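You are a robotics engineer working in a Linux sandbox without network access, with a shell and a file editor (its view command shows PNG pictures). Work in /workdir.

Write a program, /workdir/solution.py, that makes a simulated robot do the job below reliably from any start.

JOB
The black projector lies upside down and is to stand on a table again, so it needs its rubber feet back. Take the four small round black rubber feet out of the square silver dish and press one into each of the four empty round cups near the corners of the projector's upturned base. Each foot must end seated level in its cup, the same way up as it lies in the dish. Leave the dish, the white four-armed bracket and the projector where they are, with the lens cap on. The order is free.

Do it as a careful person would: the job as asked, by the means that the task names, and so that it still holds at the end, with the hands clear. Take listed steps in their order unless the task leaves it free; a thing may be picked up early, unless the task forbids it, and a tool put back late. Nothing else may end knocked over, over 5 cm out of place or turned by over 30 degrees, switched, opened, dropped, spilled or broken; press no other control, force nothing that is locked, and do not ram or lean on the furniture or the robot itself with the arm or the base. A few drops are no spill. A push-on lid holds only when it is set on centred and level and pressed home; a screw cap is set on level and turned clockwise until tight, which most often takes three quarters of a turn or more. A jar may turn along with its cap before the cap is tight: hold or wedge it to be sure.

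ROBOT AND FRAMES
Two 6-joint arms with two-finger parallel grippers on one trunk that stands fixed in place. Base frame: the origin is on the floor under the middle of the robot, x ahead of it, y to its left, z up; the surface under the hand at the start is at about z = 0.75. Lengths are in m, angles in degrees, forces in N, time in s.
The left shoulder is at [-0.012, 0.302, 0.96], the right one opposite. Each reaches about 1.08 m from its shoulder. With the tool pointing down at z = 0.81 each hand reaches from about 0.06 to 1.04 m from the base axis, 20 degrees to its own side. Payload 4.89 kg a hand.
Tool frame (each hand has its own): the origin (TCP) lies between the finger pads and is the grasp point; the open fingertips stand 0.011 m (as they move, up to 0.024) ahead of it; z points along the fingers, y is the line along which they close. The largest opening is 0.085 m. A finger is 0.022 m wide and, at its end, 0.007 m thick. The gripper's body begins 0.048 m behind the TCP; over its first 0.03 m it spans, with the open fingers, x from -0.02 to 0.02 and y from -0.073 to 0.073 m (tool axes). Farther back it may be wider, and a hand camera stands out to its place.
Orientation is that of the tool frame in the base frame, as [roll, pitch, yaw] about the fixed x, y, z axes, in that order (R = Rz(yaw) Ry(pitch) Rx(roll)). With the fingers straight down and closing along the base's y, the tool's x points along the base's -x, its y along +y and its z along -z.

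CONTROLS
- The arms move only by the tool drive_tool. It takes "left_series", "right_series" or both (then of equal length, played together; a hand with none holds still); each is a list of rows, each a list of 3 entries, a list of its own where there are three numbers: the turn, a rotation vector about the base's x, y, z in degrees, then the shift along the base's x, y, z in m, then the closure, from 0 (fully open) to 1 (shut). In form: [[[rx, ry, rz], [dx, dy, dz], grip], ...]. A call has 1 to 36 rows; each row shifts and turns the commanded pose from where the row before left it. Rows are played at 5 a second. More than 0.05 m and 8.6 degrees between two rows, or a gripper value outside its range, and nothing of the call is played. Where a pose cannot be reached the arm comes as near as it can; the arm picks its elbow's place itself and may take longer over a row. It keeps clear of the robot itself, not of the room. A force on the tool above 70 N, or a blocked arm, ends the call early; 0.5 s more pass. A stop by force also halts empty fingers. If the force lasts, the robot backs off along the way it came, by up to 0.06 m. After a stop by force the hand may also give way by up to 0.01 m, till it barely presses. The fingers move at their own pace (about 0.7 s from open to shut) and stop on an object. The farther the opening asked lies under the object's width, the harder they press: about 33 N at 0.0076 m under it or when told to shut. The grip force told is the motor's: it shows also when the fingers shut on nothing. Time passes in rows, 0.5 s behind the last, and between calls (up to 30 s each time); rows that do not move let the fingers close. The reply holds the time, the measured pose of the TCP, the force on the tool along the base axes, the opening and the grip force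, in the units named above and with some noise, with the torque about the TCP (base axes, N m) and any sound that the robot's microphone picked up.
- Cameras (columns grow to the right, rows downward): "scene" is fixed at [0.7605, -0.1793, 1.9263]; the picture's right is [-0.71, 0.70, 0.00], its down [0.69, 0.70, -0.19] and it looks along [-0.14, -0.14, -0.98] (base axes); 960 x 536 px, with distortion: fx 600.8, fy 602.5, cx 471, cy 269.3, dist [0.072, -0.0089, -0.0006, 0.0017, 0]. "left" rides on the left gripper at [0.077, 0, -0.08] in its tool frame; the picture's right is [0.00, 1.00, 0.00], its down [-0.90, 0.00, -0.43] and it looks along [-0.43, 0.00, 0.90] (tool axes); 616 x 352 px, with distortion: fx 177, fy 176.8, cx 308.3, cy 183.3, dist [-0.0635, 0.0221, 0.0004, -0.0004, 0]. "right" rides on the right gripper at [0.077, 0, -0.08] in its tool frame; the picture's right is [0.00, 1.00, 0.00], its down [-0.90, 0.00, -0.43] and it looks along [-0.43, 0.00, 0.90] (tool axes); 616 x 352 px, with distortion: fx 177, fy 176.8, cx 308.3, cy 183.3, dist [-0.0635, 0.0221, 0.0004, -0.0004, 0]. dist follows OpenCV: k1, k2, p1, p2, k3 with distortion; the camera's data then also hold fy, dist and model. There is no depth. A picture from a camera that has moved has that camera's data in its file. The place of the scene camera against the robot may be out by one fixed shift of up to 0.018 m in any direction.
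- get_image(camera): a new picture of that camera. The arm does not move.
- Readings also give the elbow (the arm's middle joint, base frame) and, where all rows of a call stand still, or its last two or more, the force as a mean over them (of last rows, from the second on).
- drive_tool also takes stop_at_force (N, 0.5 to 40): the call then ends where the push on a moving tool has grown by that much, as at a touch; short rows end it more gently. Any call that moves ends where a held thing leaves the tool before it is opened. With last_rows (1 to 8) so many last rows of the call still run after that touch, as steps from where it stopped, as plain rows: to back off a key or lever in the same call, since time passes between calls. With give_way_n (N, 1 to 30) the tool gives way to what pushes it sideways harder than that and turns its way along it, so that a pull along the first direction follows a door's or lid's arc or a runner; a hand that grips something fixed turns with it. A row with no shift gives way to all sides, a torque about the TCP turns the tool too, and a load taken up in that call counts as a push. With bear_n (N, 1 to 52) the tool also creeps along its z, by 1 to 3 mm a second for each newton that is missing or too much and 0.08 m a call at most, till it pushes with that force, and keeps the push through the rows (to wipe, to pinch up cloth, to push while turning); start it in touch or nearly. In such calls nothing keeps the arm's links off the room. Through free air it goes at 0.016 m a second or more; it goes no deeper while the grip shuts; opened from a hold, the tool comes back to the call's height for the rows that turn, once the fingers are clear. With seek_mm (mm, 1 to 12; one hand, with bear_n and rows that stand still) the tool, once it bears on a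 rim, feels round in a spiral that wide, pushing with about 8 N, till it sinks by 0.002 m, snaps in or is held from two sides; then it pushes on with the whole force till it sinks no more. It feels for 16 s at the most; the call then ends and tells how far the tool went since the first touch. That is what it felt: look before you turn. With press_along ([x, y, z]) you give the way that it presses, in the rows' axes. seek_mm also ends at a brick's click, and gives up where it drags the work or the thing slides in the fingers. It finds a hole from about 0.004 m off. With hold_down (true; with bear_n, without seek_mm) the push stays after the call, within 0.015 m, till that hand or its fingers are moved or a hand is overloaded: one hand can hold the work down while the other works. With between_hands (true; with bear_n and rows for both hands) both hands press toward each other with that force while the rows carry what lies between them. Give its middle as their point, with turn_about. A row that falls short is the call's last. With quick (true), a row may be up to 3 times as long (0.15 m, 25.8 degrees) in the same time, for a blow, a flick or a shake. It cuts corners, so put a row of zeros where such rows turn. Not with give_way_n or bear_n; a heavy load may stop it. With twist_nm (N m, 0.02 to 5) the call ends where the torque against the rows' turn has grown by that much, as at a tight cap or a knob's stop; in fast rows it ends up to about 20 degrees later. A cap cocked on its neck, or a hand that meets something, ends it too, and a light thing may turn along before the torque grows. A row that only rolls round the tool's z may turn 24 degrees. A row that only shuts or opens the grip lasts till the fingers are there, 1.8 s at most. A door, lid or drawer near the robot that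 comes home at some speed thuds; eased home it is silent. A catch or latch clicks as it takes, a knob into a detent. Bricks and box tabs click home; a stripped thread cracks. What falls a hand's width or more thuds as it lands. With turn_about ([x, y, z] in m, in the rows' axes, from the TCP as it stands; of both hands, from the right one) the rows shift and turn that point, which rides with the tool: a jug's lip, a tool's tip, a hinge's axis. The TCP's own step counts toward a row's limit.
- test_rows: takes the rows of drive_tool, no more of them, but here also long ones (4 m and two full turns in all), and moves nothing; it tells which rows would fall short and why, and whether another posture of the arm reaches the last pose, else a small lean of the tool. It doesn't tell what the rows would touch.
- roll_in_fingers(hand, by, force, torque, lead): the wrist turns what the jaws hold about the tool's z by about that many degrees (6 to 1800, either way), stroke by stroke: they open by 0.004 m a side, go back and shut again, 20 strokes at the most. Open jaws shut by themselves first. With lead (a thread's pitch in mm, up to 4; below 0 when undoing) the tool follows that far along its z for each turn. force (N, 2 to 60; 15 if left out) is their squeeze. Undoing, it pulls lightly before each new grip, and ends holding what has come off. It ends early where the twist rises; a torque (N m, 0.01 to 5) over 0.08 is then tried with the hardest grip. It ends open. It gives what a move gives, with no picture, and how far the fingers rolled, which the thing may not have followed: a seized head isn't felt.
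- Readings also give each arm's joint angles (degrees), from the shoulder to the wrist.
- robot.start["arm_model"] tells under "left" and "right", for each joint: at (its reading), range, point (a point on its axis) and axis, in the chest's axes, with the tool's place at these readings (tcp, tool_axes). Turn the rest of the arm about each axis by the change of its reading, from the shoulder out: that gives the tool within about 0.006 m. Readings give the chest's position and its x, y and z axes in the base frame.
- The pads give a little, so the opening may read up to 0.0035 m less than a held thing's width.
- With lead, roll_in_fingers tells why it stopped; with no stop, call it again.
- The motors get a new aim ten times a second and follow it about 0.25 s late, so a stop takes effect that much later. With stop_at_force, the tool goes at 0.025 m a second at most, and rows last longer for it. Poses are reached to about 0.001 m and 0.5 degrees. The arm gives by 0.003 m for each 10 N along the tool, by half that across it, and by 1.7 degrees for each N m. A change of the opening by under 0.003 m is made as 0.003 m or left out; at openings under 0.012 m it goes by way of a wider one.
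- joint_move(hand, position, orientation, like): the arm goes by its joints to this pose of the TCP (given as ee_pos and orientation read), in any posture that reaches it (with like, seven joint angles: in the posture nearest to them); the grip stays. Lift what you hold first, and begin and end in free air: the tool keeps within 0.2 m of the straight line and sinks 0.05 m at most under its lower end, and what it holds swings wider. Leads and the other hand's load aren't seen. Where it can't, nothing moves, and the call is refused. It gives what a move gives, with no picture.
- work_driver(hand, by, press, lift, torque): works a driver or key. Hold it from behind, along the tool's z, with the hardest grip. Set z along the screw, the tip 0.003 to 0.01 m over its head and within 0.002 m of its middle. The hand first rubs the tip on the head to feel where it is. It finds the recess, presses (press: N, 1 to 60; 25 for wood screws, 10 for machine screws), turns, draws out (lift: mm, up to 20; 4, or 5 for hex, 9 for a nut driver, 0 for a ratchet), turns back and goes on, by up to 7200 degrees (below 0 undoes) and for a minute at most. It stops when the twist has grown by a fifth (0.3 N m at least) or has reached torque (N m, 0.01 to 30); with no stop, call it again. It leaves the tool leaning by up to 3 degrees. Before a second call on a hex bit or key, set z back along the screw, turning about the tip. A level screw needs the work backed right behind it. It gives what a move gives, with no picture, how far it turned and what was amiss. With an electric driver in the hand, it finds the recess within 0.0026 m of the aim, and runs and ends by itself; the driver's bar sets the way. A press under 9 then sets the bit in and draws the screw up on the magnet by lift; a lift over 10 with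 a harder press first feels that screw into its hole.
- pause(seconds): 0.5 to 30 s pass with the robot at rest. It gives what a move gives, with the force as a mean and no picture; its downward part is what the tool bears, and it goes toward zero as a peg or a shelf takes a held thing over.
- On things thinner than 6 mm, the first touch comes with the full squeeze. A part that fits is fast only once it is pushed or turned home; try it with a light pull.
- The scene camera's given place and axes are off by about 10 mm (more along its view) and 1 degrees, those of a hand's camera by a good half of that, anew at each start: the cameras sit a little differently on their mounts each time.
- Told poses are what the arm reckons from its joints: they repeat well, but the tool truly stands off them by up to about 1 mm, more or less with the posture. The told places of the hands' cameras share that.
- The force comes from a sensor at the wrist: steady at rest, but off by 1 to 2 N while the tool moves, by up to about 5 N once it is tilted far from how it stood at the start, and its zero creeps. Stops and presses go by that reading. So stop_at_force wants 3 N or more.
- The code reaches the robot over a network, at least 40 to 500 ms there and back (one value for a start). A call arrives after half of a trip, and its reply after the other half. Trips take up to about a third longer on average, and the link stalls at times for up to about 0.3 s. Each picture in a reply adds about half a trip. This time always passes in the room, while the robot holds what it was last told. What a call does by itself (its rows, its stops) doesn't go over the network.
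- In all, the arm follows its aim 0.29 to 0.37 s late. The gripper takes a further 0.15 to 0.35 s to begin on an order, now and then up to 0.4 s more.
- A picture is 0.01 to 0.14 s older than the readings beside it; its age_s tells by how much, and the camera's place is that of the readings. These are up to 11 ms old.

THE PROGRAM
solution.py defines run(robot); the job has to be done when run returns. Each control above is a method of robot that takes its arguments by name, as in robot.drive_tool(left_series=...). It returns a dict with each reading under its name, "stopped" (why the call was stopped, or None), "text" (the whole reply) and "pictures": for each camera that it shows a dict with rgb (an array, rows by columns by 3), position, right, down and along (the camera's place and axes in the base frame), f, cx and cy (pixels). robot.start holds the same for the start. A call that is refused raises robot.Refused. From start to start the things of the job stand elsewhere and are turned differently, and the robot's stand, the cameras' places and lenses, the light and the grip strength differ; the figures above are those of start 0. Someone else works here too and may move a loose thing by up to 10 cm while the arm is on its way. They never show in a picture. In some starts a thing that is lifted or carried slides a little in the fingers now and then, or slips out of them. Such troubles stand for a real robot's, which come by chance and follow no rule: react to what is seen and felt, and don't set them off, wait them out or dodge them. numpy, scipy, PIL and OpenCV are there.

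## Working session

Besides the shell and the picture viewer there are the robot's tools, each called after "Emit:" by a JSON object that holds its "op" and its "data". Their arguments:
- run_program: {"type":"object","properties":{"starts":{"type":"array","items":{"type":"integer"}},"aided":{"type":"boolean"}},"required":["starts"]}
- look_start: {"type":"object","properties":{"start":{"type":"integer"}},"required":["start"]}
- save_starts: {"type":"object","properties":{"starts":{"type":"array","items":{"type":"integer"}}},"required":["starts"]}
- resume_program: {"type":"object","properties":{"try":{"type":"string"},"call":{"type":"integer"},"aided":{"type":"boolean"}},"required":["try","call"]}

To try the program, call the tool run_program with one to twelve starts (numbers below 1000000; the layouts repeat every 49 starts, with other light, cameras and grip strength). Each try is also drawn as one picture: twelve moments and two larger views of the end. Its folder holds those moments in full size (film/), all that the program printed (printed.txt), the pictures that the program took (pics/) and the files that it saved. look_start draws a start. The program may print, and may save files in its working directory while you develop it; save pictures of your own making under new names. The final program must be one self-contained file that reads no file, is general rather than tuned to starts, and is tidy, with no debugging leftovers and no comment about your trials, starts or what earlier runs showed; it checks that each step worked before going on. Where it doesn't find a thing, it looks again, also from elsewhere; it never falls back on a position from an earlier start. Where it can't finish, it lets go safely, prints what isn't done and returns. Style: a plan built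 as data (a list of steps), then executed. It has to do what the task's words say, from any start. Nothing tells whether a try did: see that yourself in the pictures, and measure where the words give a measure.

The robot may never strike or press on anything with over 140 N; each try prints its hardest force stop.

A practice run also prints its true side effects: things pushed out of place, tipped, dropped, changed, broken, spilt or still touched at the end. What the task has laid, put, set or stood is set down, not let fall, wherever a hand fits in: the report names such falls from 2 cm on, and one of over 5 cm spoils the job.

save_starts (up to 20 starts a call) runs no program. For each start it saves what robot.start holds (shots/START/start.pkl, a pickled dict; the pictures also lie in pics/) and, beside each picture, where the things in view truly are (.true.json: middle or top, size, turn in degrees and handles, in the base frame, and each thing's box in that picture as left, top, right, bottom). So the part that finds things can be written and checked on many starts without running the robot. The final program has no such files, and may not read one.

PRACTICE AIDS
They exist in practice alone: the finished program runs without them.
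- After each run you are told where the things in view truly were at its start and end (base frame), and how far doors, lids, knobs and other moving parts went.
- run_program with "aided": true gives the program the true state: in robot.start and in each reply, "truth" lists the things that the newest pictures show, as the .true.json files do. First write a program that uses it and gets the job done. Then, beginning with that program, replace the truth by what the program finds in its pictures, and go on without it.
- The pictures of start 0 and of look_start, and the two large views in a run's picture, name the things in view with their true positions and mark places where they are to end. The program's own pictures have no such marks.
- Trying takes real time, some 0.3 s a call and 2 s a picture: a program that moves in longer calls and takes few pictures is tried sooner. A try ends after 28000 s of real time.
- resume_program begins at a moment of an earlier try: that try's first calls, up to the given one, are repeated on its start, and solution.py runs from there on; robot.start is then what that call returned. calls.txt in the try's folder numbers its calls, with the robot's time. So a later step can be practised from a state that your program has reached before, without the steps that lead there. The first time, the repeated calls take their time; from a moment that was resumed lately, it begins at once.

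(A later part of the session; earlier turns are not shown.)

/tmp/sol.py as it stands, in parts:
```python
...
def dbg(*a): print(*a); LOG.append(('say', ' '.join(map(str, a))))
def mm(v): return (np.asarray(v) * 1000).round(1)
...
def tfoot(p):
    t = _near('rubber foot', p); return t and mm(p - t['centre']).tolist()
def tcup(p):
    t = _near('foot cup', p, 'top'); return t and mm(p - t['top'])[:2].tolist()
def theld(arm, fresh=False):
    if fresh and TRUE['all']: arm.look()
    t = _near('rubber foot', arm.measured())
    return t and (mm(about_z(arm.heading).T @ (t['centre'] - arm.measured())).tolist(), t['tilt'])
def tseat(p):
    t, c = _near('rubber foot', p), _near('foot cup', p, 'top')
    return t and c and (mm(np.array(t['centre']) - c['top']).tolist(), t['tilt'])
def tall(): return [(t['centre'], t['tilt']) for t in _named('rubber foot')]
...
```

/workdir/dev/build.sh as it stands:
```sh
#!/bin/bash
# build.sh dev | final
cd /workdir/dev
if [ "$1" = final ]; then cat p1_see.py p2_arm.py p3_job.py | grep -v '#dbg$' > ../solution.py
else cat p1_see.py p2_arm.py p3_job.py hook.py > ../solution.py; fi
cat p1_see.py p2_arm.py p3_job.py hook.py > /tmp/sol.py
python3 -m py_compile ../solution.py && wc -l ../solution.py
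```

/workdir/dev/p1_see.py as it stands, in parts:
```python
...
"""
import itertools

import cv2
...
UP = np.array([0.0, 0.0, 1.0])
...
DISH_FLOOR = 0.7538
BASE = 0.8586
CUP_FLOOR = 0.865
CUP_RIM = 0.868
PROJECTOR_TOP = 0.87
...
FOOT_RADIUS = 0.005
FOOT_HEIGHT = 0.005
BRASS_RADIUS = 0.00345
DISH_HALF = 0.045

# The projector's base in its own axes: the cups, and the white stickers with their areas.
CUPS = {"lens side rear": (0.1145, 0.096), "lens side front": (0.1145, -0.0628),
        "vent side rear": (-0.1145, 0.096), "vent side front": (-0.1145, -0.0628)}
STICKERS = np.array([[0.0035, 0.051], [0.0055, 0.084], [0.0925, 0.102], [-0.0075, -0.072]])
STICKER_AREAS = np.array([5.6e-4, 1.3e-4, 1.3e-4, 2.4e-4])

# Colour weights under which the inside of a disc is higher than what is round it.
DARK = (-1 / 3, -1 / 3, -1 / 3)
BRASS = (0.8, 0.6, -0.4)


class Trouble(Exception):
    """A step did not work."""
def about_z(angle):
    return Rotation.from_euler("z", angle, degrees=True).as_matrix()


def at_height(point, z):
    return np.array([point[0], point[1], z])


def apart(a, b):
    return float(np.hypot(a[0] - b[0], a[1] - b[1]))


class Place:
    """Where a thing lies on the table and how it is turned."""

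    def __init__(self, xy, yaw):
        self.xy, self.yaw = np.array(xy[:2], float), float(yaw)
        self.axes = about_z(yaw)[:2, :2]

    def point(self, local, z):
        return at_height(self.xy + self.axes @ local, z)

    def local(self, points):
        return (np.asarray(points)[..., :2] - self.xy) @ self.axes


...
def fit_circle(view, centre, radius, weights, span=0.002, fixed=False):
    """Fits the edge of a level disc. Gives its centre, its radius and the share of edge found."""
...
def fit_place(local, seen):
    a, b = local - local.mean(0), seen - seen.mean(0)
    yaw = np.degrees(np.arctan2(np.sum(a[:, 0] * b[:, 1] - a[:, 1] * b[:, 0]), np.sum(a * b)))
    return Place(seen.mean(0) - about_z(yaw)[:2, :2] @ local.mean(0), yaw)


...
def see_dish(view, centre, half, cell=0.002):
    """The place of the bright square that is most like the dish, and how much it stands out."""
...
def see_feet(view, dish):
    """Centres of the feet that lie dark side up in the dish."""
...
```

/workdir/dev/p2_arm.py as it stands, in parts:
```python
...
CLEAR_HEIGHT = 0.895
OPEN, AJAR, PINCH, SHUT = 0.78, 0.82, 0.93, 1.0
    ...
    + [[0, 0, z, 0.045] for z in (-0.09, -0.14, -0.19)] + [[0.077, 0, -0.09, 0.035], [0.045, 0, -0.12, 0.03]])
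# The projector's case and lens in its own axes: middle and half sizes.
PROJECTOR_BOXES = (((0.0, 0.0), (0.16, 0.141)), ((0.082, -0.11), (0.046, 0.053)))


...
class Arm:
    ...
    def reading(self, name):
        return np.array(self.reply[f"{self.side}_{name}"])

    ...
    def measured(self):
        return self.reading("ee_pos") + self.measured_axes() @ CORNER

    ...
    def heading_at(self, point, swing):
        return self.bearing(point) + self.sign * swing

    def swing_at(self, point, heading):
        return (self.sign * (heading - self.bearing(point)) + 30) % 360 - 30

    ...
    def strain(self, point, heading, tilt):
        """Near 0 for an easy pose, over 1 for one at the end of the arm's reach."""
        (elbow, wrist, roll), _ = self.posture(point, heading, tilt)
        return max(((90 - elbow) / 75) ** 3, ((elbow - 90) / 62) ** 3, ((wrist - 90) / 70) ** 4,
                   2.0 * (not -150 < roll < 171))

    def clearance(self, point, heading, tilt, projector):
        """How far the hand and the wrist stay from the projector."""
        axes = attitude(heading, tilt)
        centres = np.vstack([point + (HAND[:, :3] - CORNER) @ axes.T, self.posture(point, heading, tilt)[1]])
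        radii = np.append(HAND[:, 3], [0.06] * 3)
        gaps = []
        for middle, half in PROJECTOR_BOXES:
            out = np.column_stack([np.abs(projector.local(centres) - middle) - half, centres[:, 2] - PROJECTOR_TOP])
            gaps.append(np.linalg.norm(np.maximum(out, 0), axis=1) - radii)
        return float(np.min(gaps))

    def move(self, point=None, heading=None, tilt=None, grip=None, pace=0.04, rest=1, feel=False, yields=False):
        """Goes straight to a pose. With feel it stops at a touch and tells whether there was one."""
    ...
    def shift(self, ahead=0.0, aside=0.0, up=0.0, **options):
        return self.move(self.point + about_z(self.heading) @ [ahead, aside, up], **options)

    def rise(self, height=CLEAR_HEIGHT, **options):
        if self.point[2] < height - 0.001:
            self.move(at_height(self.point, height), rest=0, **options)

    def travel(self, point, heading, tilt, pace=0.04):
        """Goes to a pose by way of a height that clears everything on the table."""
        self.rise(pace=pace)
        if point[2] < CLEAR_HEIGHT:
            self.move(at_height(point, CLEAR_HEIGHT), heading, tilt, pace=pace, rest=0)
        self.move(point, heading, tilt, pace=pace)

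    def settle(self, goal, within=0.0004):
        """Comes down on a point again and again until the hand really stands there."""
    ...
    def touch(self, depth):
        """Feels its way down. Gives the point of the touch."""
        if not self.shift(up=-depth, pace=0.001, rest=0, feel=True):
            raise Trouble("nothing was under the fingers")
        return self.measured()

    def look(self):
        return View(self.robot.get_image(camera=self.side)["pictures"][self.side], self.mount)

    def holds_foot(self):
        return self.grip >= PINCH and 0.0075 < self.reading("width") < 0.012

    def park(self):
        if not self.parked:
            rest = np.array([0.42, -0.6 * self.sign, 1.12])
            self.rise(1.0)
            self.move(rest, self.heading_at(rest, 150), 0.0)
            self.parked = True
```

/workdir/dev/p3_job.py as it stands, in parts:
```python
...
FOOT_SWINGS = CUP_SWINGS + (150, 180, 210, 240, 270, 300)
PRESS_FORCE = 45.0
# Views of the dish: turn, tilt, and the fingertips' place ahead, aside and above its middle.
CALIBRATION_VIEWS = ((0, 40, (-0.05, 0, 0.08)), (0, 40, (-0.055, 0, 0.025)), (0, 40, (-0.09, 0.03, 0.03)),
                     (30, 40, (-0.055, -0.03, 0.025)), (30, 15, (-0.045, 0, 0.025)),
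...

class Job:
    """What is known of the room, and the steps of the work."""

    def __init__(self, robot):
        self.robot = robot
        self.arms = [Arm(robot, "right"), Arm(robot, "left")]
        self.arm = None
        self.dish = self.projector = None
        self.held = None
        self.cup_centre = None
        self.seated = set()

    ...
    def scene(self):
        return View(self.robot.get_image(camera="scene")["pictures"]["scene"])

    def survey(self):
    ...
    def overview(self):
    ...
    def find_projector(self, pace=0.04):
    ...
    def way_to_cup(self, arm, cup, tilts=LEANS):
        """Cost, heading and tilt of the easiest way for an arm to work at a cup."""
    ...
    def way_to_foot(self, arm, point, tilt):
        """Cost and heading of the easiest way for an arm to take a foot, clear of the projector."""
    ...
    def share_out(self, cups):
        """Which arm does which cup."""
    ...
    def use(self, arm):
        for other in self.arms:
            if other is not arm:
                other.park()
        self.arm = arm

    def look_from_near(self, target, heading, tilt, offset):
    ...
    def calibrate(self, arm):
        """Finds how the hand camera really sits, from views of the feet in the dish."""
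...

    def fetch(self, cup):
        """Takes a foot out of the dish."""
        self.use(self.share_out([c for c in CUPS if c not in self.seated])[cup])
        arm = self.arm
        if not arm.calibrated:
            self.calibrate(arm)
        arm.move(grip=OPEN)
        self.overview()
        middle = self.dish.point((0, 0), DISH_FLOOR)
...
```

View /tmp/a.png

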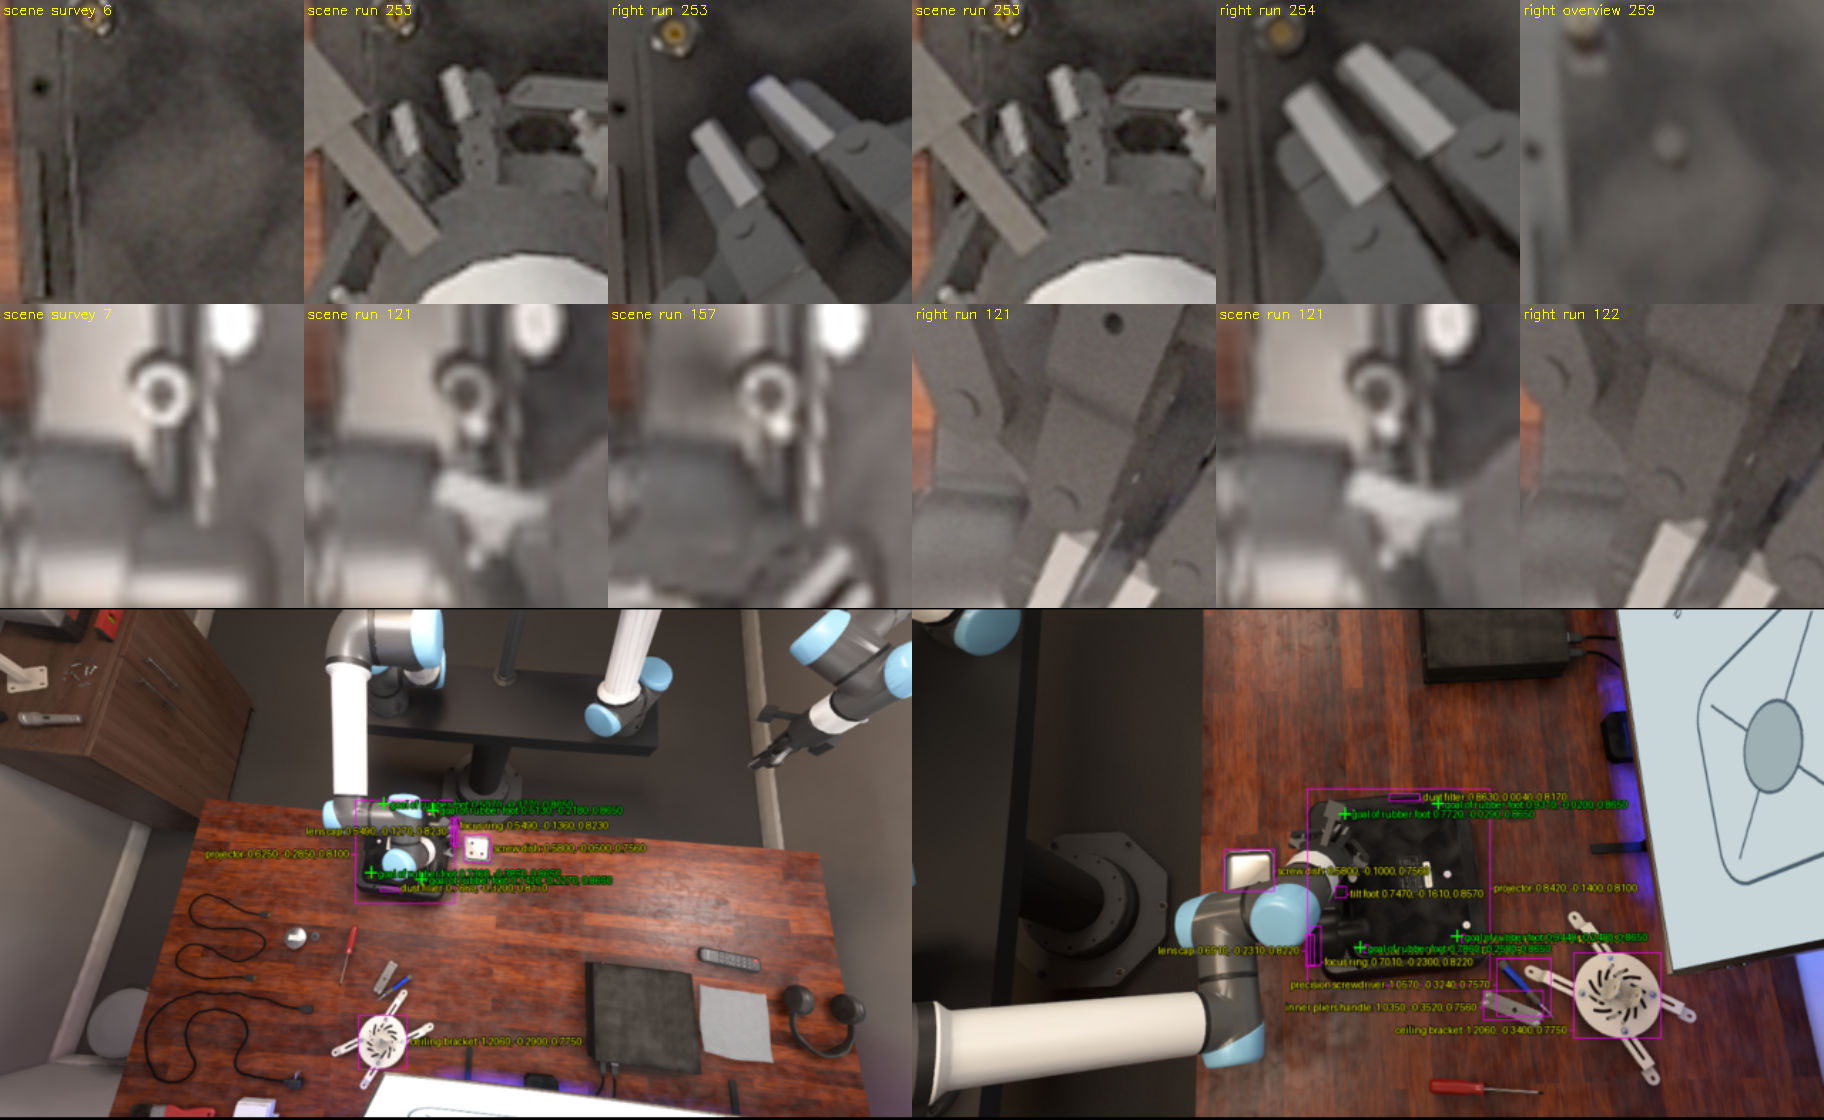

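```bash
cd /workdir; cp dev/p3_job.py dev/p3_v1.py; python3 - <<'E'
p='dev/p3_job.py'; s=open(p).read()
a=s.index("    def fetch(self, cup):")
s=s[:a]+'''    def sight_cup(self, guess):
        """The cup's centre from its brass insert or, where its floor glares, from that. Else None."""
        view = self.arm.look()
        for radius in (BRASS_RADIUS, CUP_RADIUS):
            centre, size, share = fit_circle(view, guess, radius, BRASS, span=0.0025)
            dbg('  cup', tcup(centre), 'vs guess', mm(centre - guess)[:2], mm(size), round(share, 2))  #dbg
            if share > 0.8 and apart(centre, guess) < 0.005 and min(abs(size - BRASS_RADIUS), abs(size - CUP_RADIUS)) < 0.0005:
                return centre
        return None

    def measure(self, cup):
        """Finds the cup's centre by sight and the height of the base beside it by touch."""
        self.use(self.share_out([c for c in CUPS if c not in self.seated])[cup])
        arm = self.arm
        if not arm.calibrated:
            self.calibrate(arm)
        arm.move(grip=SHUT)
        self.find_projector()
        guess = self.projector.point(CUPS[cup], CUP_FLOOR)
        _, heading, tilt = self.way_to_cup(arm, cup)
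        arm.travel(at_height(guess, CLEAR_HEIGHT) - 0.04 * about_z(heading)[:, 0], heading, tilt)
        sights = []
        for offset in ([-0.045, 0, 0.011], [-0.03, 0.015, 0.011], [-0.027, -0.01, 0.011]):
            arm.move(guess + about_z(heading) @ offset)
            sights.append(self.sight_cup(guess))
        sights = [centre for centre in sights if centre is not None]
        if not sights:
            raise Trouble("the cup is not in sight")
        centre = np.median(sights, 0)
        arm.move(self.beside(cup, CARRY_OVER_BASE), rest=0)
        arm.move(self.beside(cup, BASE + 0.005))
        level = arm.touch(0.01)[2]
        dbg('  level', mm(level - BASE), 'local', mm(self.projector.local(centre) - CUPS[cup]))  #dbg
        self.target = Target(centre, heading, tilt, level)

    def beside(self, cup, z):
        x, y = CUPS[cup]
        return self.projector.point((x - 0.004 * np.sign(x), y - 0.028 * np.sign(y)), z)

    def fetch(self, cup):
        """Takes a foot out of the dish."""
        arm, tilt = self.arm, self.target.tilt
        arm.rise(grip=OPEN)
        known = self.projector
        self.overview()
        if apart(known.xy, self.projector.xy) > 0.012:
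            raise Trouble("the projector has been moved")
        self.projector = known
        middle = self.dish.point((0, 0), DISH_FLOOR)
        view = self.look_from_near(middle, self.way_to_foot(arm, middle, tilt)[1], tilt, (-0.045, 0, 0.03))
        self.dish, score = see_dish(view, self.dish.xy, 0.03)
        feet = see_feet(view, self.dish) if score > 0.2 else []
        if not feet:
            raise Trouble("no foot is in the dish")
        (cost, heading), foot = min(((self.way_to_foot(arm, at_height(f, DISH_FLOOR), tilt), f) for f in feet), key=lambda o: o[0])
        view = self.look_from_near(foot, heading, tilt, (-0.025, 0, 0.014))
        foot, radius, share = fit_circle(view, foot, FOOT_RADIUS, DARK, span=0.003)
        dbg('foot', len(feet), tfoot(foot), mm(radius), round(share, 2), 'cost', round(cost, 2))  #dbg
        if share < 0.7:
            raise Trouble("the foot is not where it was")
        axes = about_z(heading)
        goal = foot + 0.0001 * axes[:, 0]
        arm.move(at_height(goal, DISH_FLOOR + 0.014), rest=0)
        arm.move(at_height(goal, DISH_FLOOR + 0.008))
        floor = arm.touch(0.013)[2]
        if abs(floor - DISH_FLOOR) > 0.003:
            raise Trouble("the fingers met something above the dish's floor")
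        arm.settle(at_height(goal, floor + 0.0004))
        arm.move(grip=PINCH, rest=2)
        offset = foot - arm.measured()
        dbg('grip floor', mm(floor - DISH_FLOOR), 'up', mm(arm.measured()[2] - floor), 'foot at', mm(axes.T @ offset), arm.reading('width'), arm.reading('gripper_force'))  #dbg
        if not arm.holds_foot():
            raise Trouble("the fingers missed the foot")
        arm.rise(CARRY_OVER_TABLE, pace=0.007, rest=1)
        centre, radius, share = fit_circle(arm.look(), arm.measured() + offset, FOOT_RADIUS, DARK, span=0.003, fixed=True)
        self.held = axes.T @ (centre - arm.measured())
        dbg('held', mm(self.held), round(share, 2), 'true', theld(arm))  #dbg
        if not arm.holds_foot():
            raise Trouble("the foot stayed in the dish")

    def hazard(self, start, end):
        """How bad a stretch is for a foot that may fall: flat, open ground is best."""
        points = np.linspace(start, end, 40)
        local = self.projector.local(points)
        on_base = (outside(local, FLAT_BASE) == 0) & (outside(local, LENS_HUMP) > 0)
        by_wall = np.min([outside(local, box) for box in PROJECTOR_BOXES], 0) < 0.03
        by_edge = points[:, 0] < self.dish.xy[0] - 0.025
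        return apart(start, end) * np.mean(np.where(on_base, 0.15, 0.2 + by_wall + by_edge))

    def carry(self, cup):
        """Brings the foot to just before its cup, low over the table and over the base."""
        arm, target = self.arm, self.target
        start = arm.point
        end = at_height(target.centre, CARRY_OVER_BASE) - 0.025 * about_z(target.heading)[:, 0]
        swing = arm.swing_at(start, arm.heading)
        ways = [self.projector.point(local, CARRY_OVER_BASE)
                for local in itertools.product(np.linspace(-0.105, 0.105, 9), np.linspace(-0.045, 0.09, 6))]
        via = min(ways + [end], key=lambda way: self.hazard(start, way) + self.hazard(way, end))
        climb = start
        for point in np.linspace(start, at_height(via, start[2]), 40):
            pose = point, arm.heading_at(point, swing), arm.tilt
            if arm.clearance(*pose, self.projector) < 0.018 or arm.strain(*pose) > 0.8:
                break
            climb = point
        dbg('carry low', mm(apart(start, climb)), 'high', mm(apart(climb, via)), mm(apart(via, end)), 'via', self.projector.local(via))  #dbg
        arm.move(climb, arm.heading_at(climb, swing), pace=CARRY_PACE, rest=0)
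        arm.rise(CARRY_OVER_BASE, pace=CARRY_PACE)
        part = apart(climb, via) / (apart(climb, via) + apart(via, end))
        turned = swing + part * (arm.swing_at(end, target.heading) - swing)
        arm.move(via, arm.heading_at(via, turned), pace=CARRY_PACE, rest=0)
        arm.move(end, target.heading, pace=CARRY_PACE)
        centre = self.sight_cup(target.centre)
        dbg('  held', theld(arm), arm.reading('gripper_force'))  #dbg
        if centre is None or apart(centre, target.centre) > 0.001:
            raise Trouble("the cup is not where it was")

    def insert(self, cup):
        """Lowers the foot into its cup and lets it go there."""
        arm, target = self.arm, self.target
        axes, rim = about_z(target.heading), target.level + CUP_RIM - BASE
        arm.move(at_height(target.centre, arm.point[2]), pace=0.015, rest=0)
        for ahead, aside in ((0, 0), (1, 0), (-1, 0), (0, 1), (0, -1), (0, 0)):
            goal = target.centre + axes @ [0.0011 * ahead - self.held[0], 0.0009 * aside, 0]
            arm.settle(at_height(goal, rim + 0.005))
            got = arm.touch(0.009)
            dbg('  try', ahead, aside, mm(axes.T @ (got - goal))[:2], 'over rim', mm(got[2] - rim), theld(arm, True))  #dbg
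            if not arm.holds_foot():
                raise Trouble("the foot is gone from the fingers")
            if got[2] < rim + 0.0006:
                break
        arm.move(grip=AJAR, rest=2)
        arm.shift(up=0.01, pace=0.005, rest=0)

    def press(self, cup):
        """Presses the foot home and checks how it sits."""
        arm, centre = self.arm, self.target.centre
        arm.shift(ahead=-0.025)  #dbg
        arm.look(); dbg('  released', tseat(centre))  #dbg
        arm.move(at_height(centre, CUP_RIM + 0.01), grip=SHUT)
        arm.settle(at_height(centre, CUP_RIM + 0.007), within=0.0006)
        first = arm.touch(0.011)
        top, idle = arm.point, arm.reading("ft_force")[2]
        force = 0.0
        for _ in range(6):
            if force > PRESS_FORCE - 3 or top[2] - arm.point[2] > 0.04:
                break
            arm.shift(up=-max(0.0015, min(0.01, (PRESS_FORCE - force) / 2500)), pace=0.003, rest=2, yields=True)
            force = arm.reading("ft_force")[2] - idle + 2
        dbg('  pressed', round(force, 1), mm(arm.measured() - centre), arm.reading('ft_force'))  #dbg
        arm.move(top + 0.004 * UP, pace=0.01)
        top = arm.touch(0.011)[2]
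        arm.rise(CUP_RIM + 0.01)
        arm.move(at_height(centre, CUP_RIM + 0.01) - 0.027 * about_z(arm.heading)[:, 0])
        arm.look()
        dbg('  height', mm(first[2] - self.target.level), mm(top - self.target.level), tseat(centre))  #dbg
        self.seated.add(cup)


def run(robot):
    job = Job(robot)
    job.survey()
    shares = job.share_out(list(CUPS))
    for arm in job.arms[::-1]:
        if arm in shares.values():
            job.calibrate(arm)
    for cup in sorted(CUPS, key=lambda c: shares[c] is not job.arm):
        try:
            dbg('==', cup, job.arm.reply['clock'])
            for step in (job.measure, job.fetch, job.carry, job.insert, job.press):
                step(cup)
        except Trouble as trouble:
            arm = job.arm
            dbg('TROUBLE', step.__name__, trouble, 'at', arm.measured(), job.projector.local(arm.measured()), arm.reading('width'))
            arm.look(); dbg(tall())
            arm.rise(arm.point[2] + 0.012, grip=OPEN)
            arm.shift(ahead=-0.03, up=0.005); arm.look(); dbg(tall())
            arm.rise(0.93); arm.look(); dbg(tall())
            arm.park(); job.scene(); job.scene(); dbg(tall())
            job.seated.add(cup)
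    for arm in job.arms:
        arm.park()
    job.scene()
'''
s=s.replace("PRESS_FORCE = 45.0\n","PRESS_FORCE = 45.0\nCARRY_OVER_TABLE, CARRY_OVER_BASE, CARRY_PACE = 0.768, 0.877, 0.018\n")
s=s.replace("class Job:",'''# A cup as measured: its centre, the hand's heading and tilt there, and the felt height of the base.
Target = collections.namedtuple("Target", "centre heading tilt level")


class Job:''').replace("        self.cup_centre = None\n","        self.target = None\n")
open(p,'w').write(s)
p='dev/p2_arm.py'; s=open(p).read()
s=s.replace('''# The projector's case and lens in its own axes: middle and half sizes.
PROJECTOR_BOXES = (((0.0, 0.0), (0.16, 0.141)), ((0.082, -0.11), (0.046, 0.053)))
''','')
s=s.replace('''        gaps = []
        for middle, half in PROJECTOR_BOXES:
            out = np.column_stack([np.abs(projector.local(centres) - middle) - half, centres[:, 2] - PROJECTOR_TOP])
            gaps.append(np.linalg.norm(np.maximum(out, 0), axis=1) - radii)
        return float(np.min(gaps))
''','''        beside = np.min([outside(projector.local(centres), box) for box in PROJECTOR_BOXES], 0)
        return float(np.min(np.hypot(beside, np.maximum(centres[:, 2] - PROJECTOR_TOP, 0)) - radii))
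''')
s=s.replace('''    def rise(self, height=CLEAR_HEIGHT, **options):
        if self.point[2] < height - 0.001:
            self.move(at_height(self.point, height), rest=0, **options)
''','''    def rise(self, height=CLEAR_HEIGHT, rest=0, **options):
        if self.point[2] < height - 0.001:
            self.move(at_height(self.point, height), rest=rest, **options)
''')
open(p,'w').write(s)
p='dev/p1_see.py'; s=open(p).read()
s=s.replace("import itertools\n","import collections\nimport itertools\n").replace("BRASS_RADIUS = 0.00345\n","BRASS_RADIUS = 0.00345\nCUP_RADIUS = 0.0062\n")
s=s.replace("STICKER_AREAS = np.array([5.6e-4, 1.3e-4, 1.3e-4, 2.4e-4])\n",'''STICKER_AREAS = np.array([5.6e-4, 1.3e-4, 1.3e-4, 2.4e-4])
# Its parts as rectangles: middle and half sizes.
PROJECTOR_BOXES = (((0.0, 0.0), (0.152, 0.139)), ((0.082, -0.11), (0.046, 0.053)))
FLAT_BASE = ((0.0, 0.017), (0.124, 0.092))
LENS_HUMP = ((0.082, -0.1), (0.024, 0.047))
''')
s=s.replace("class Place:",'''def outside(local, box):
    """How far points lie outside a rectangle."""
    return np.linalg.norm(np.maximum(np.abs(np.subtract(local, box[0])) - box[1], 0), axis=-1)


class Place:''')
open(p,'w').write(s)
E
python3 - <<'E'
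import numpy as np
S=np.array([[0.0035, 0.051], [0.0055, 0.084], [0.0925, 0.102], [-0.0075, -0.072]])
import sys; sys.path.insert(0,'/workdir/dev')
from p1_see import *
C=np.array(list(CUPS.values())); seen=C+np.array([[1.6,-1.3],[.7,-1.8],[1.9,-1.0],[1.1,-.3]])/1000
P=fit_place(C,seen); print(P.xy,P.yaw,P.local(S).round(4).tolist())
s=open('/workdir/dev/p1_see.py').read()
s=s.replace("[[0.0035, 0.051], [0.0055, 0.084], [0.0925, 0.102], [-0.0075, -0.072]]",str(P.local(S).round(4).tolist()))
open('/workdir/dev/p1_see.py','w').write(s)
E
dev/build.sh dev
cat > dev/sumrun.sh <<'E'
#!/bin/bash
# sumrun.sh NNN pattern
for d in /workdir/runs/$1_start*; do echo "--- $(basename $d)"; grep -E "$2" $d/printed.txt | cut -c1-${3:-200}; done
E
chmod +x dev/sumrun.sh
```

```text
[ 0.001252   -0.00109984] -0.25195605071659694 [[0.002, 0.0521], [0.0039, 0.0851], [0.0908, 0.1035], [-0.0084, -0.0709]]
812 ../solution.py
```

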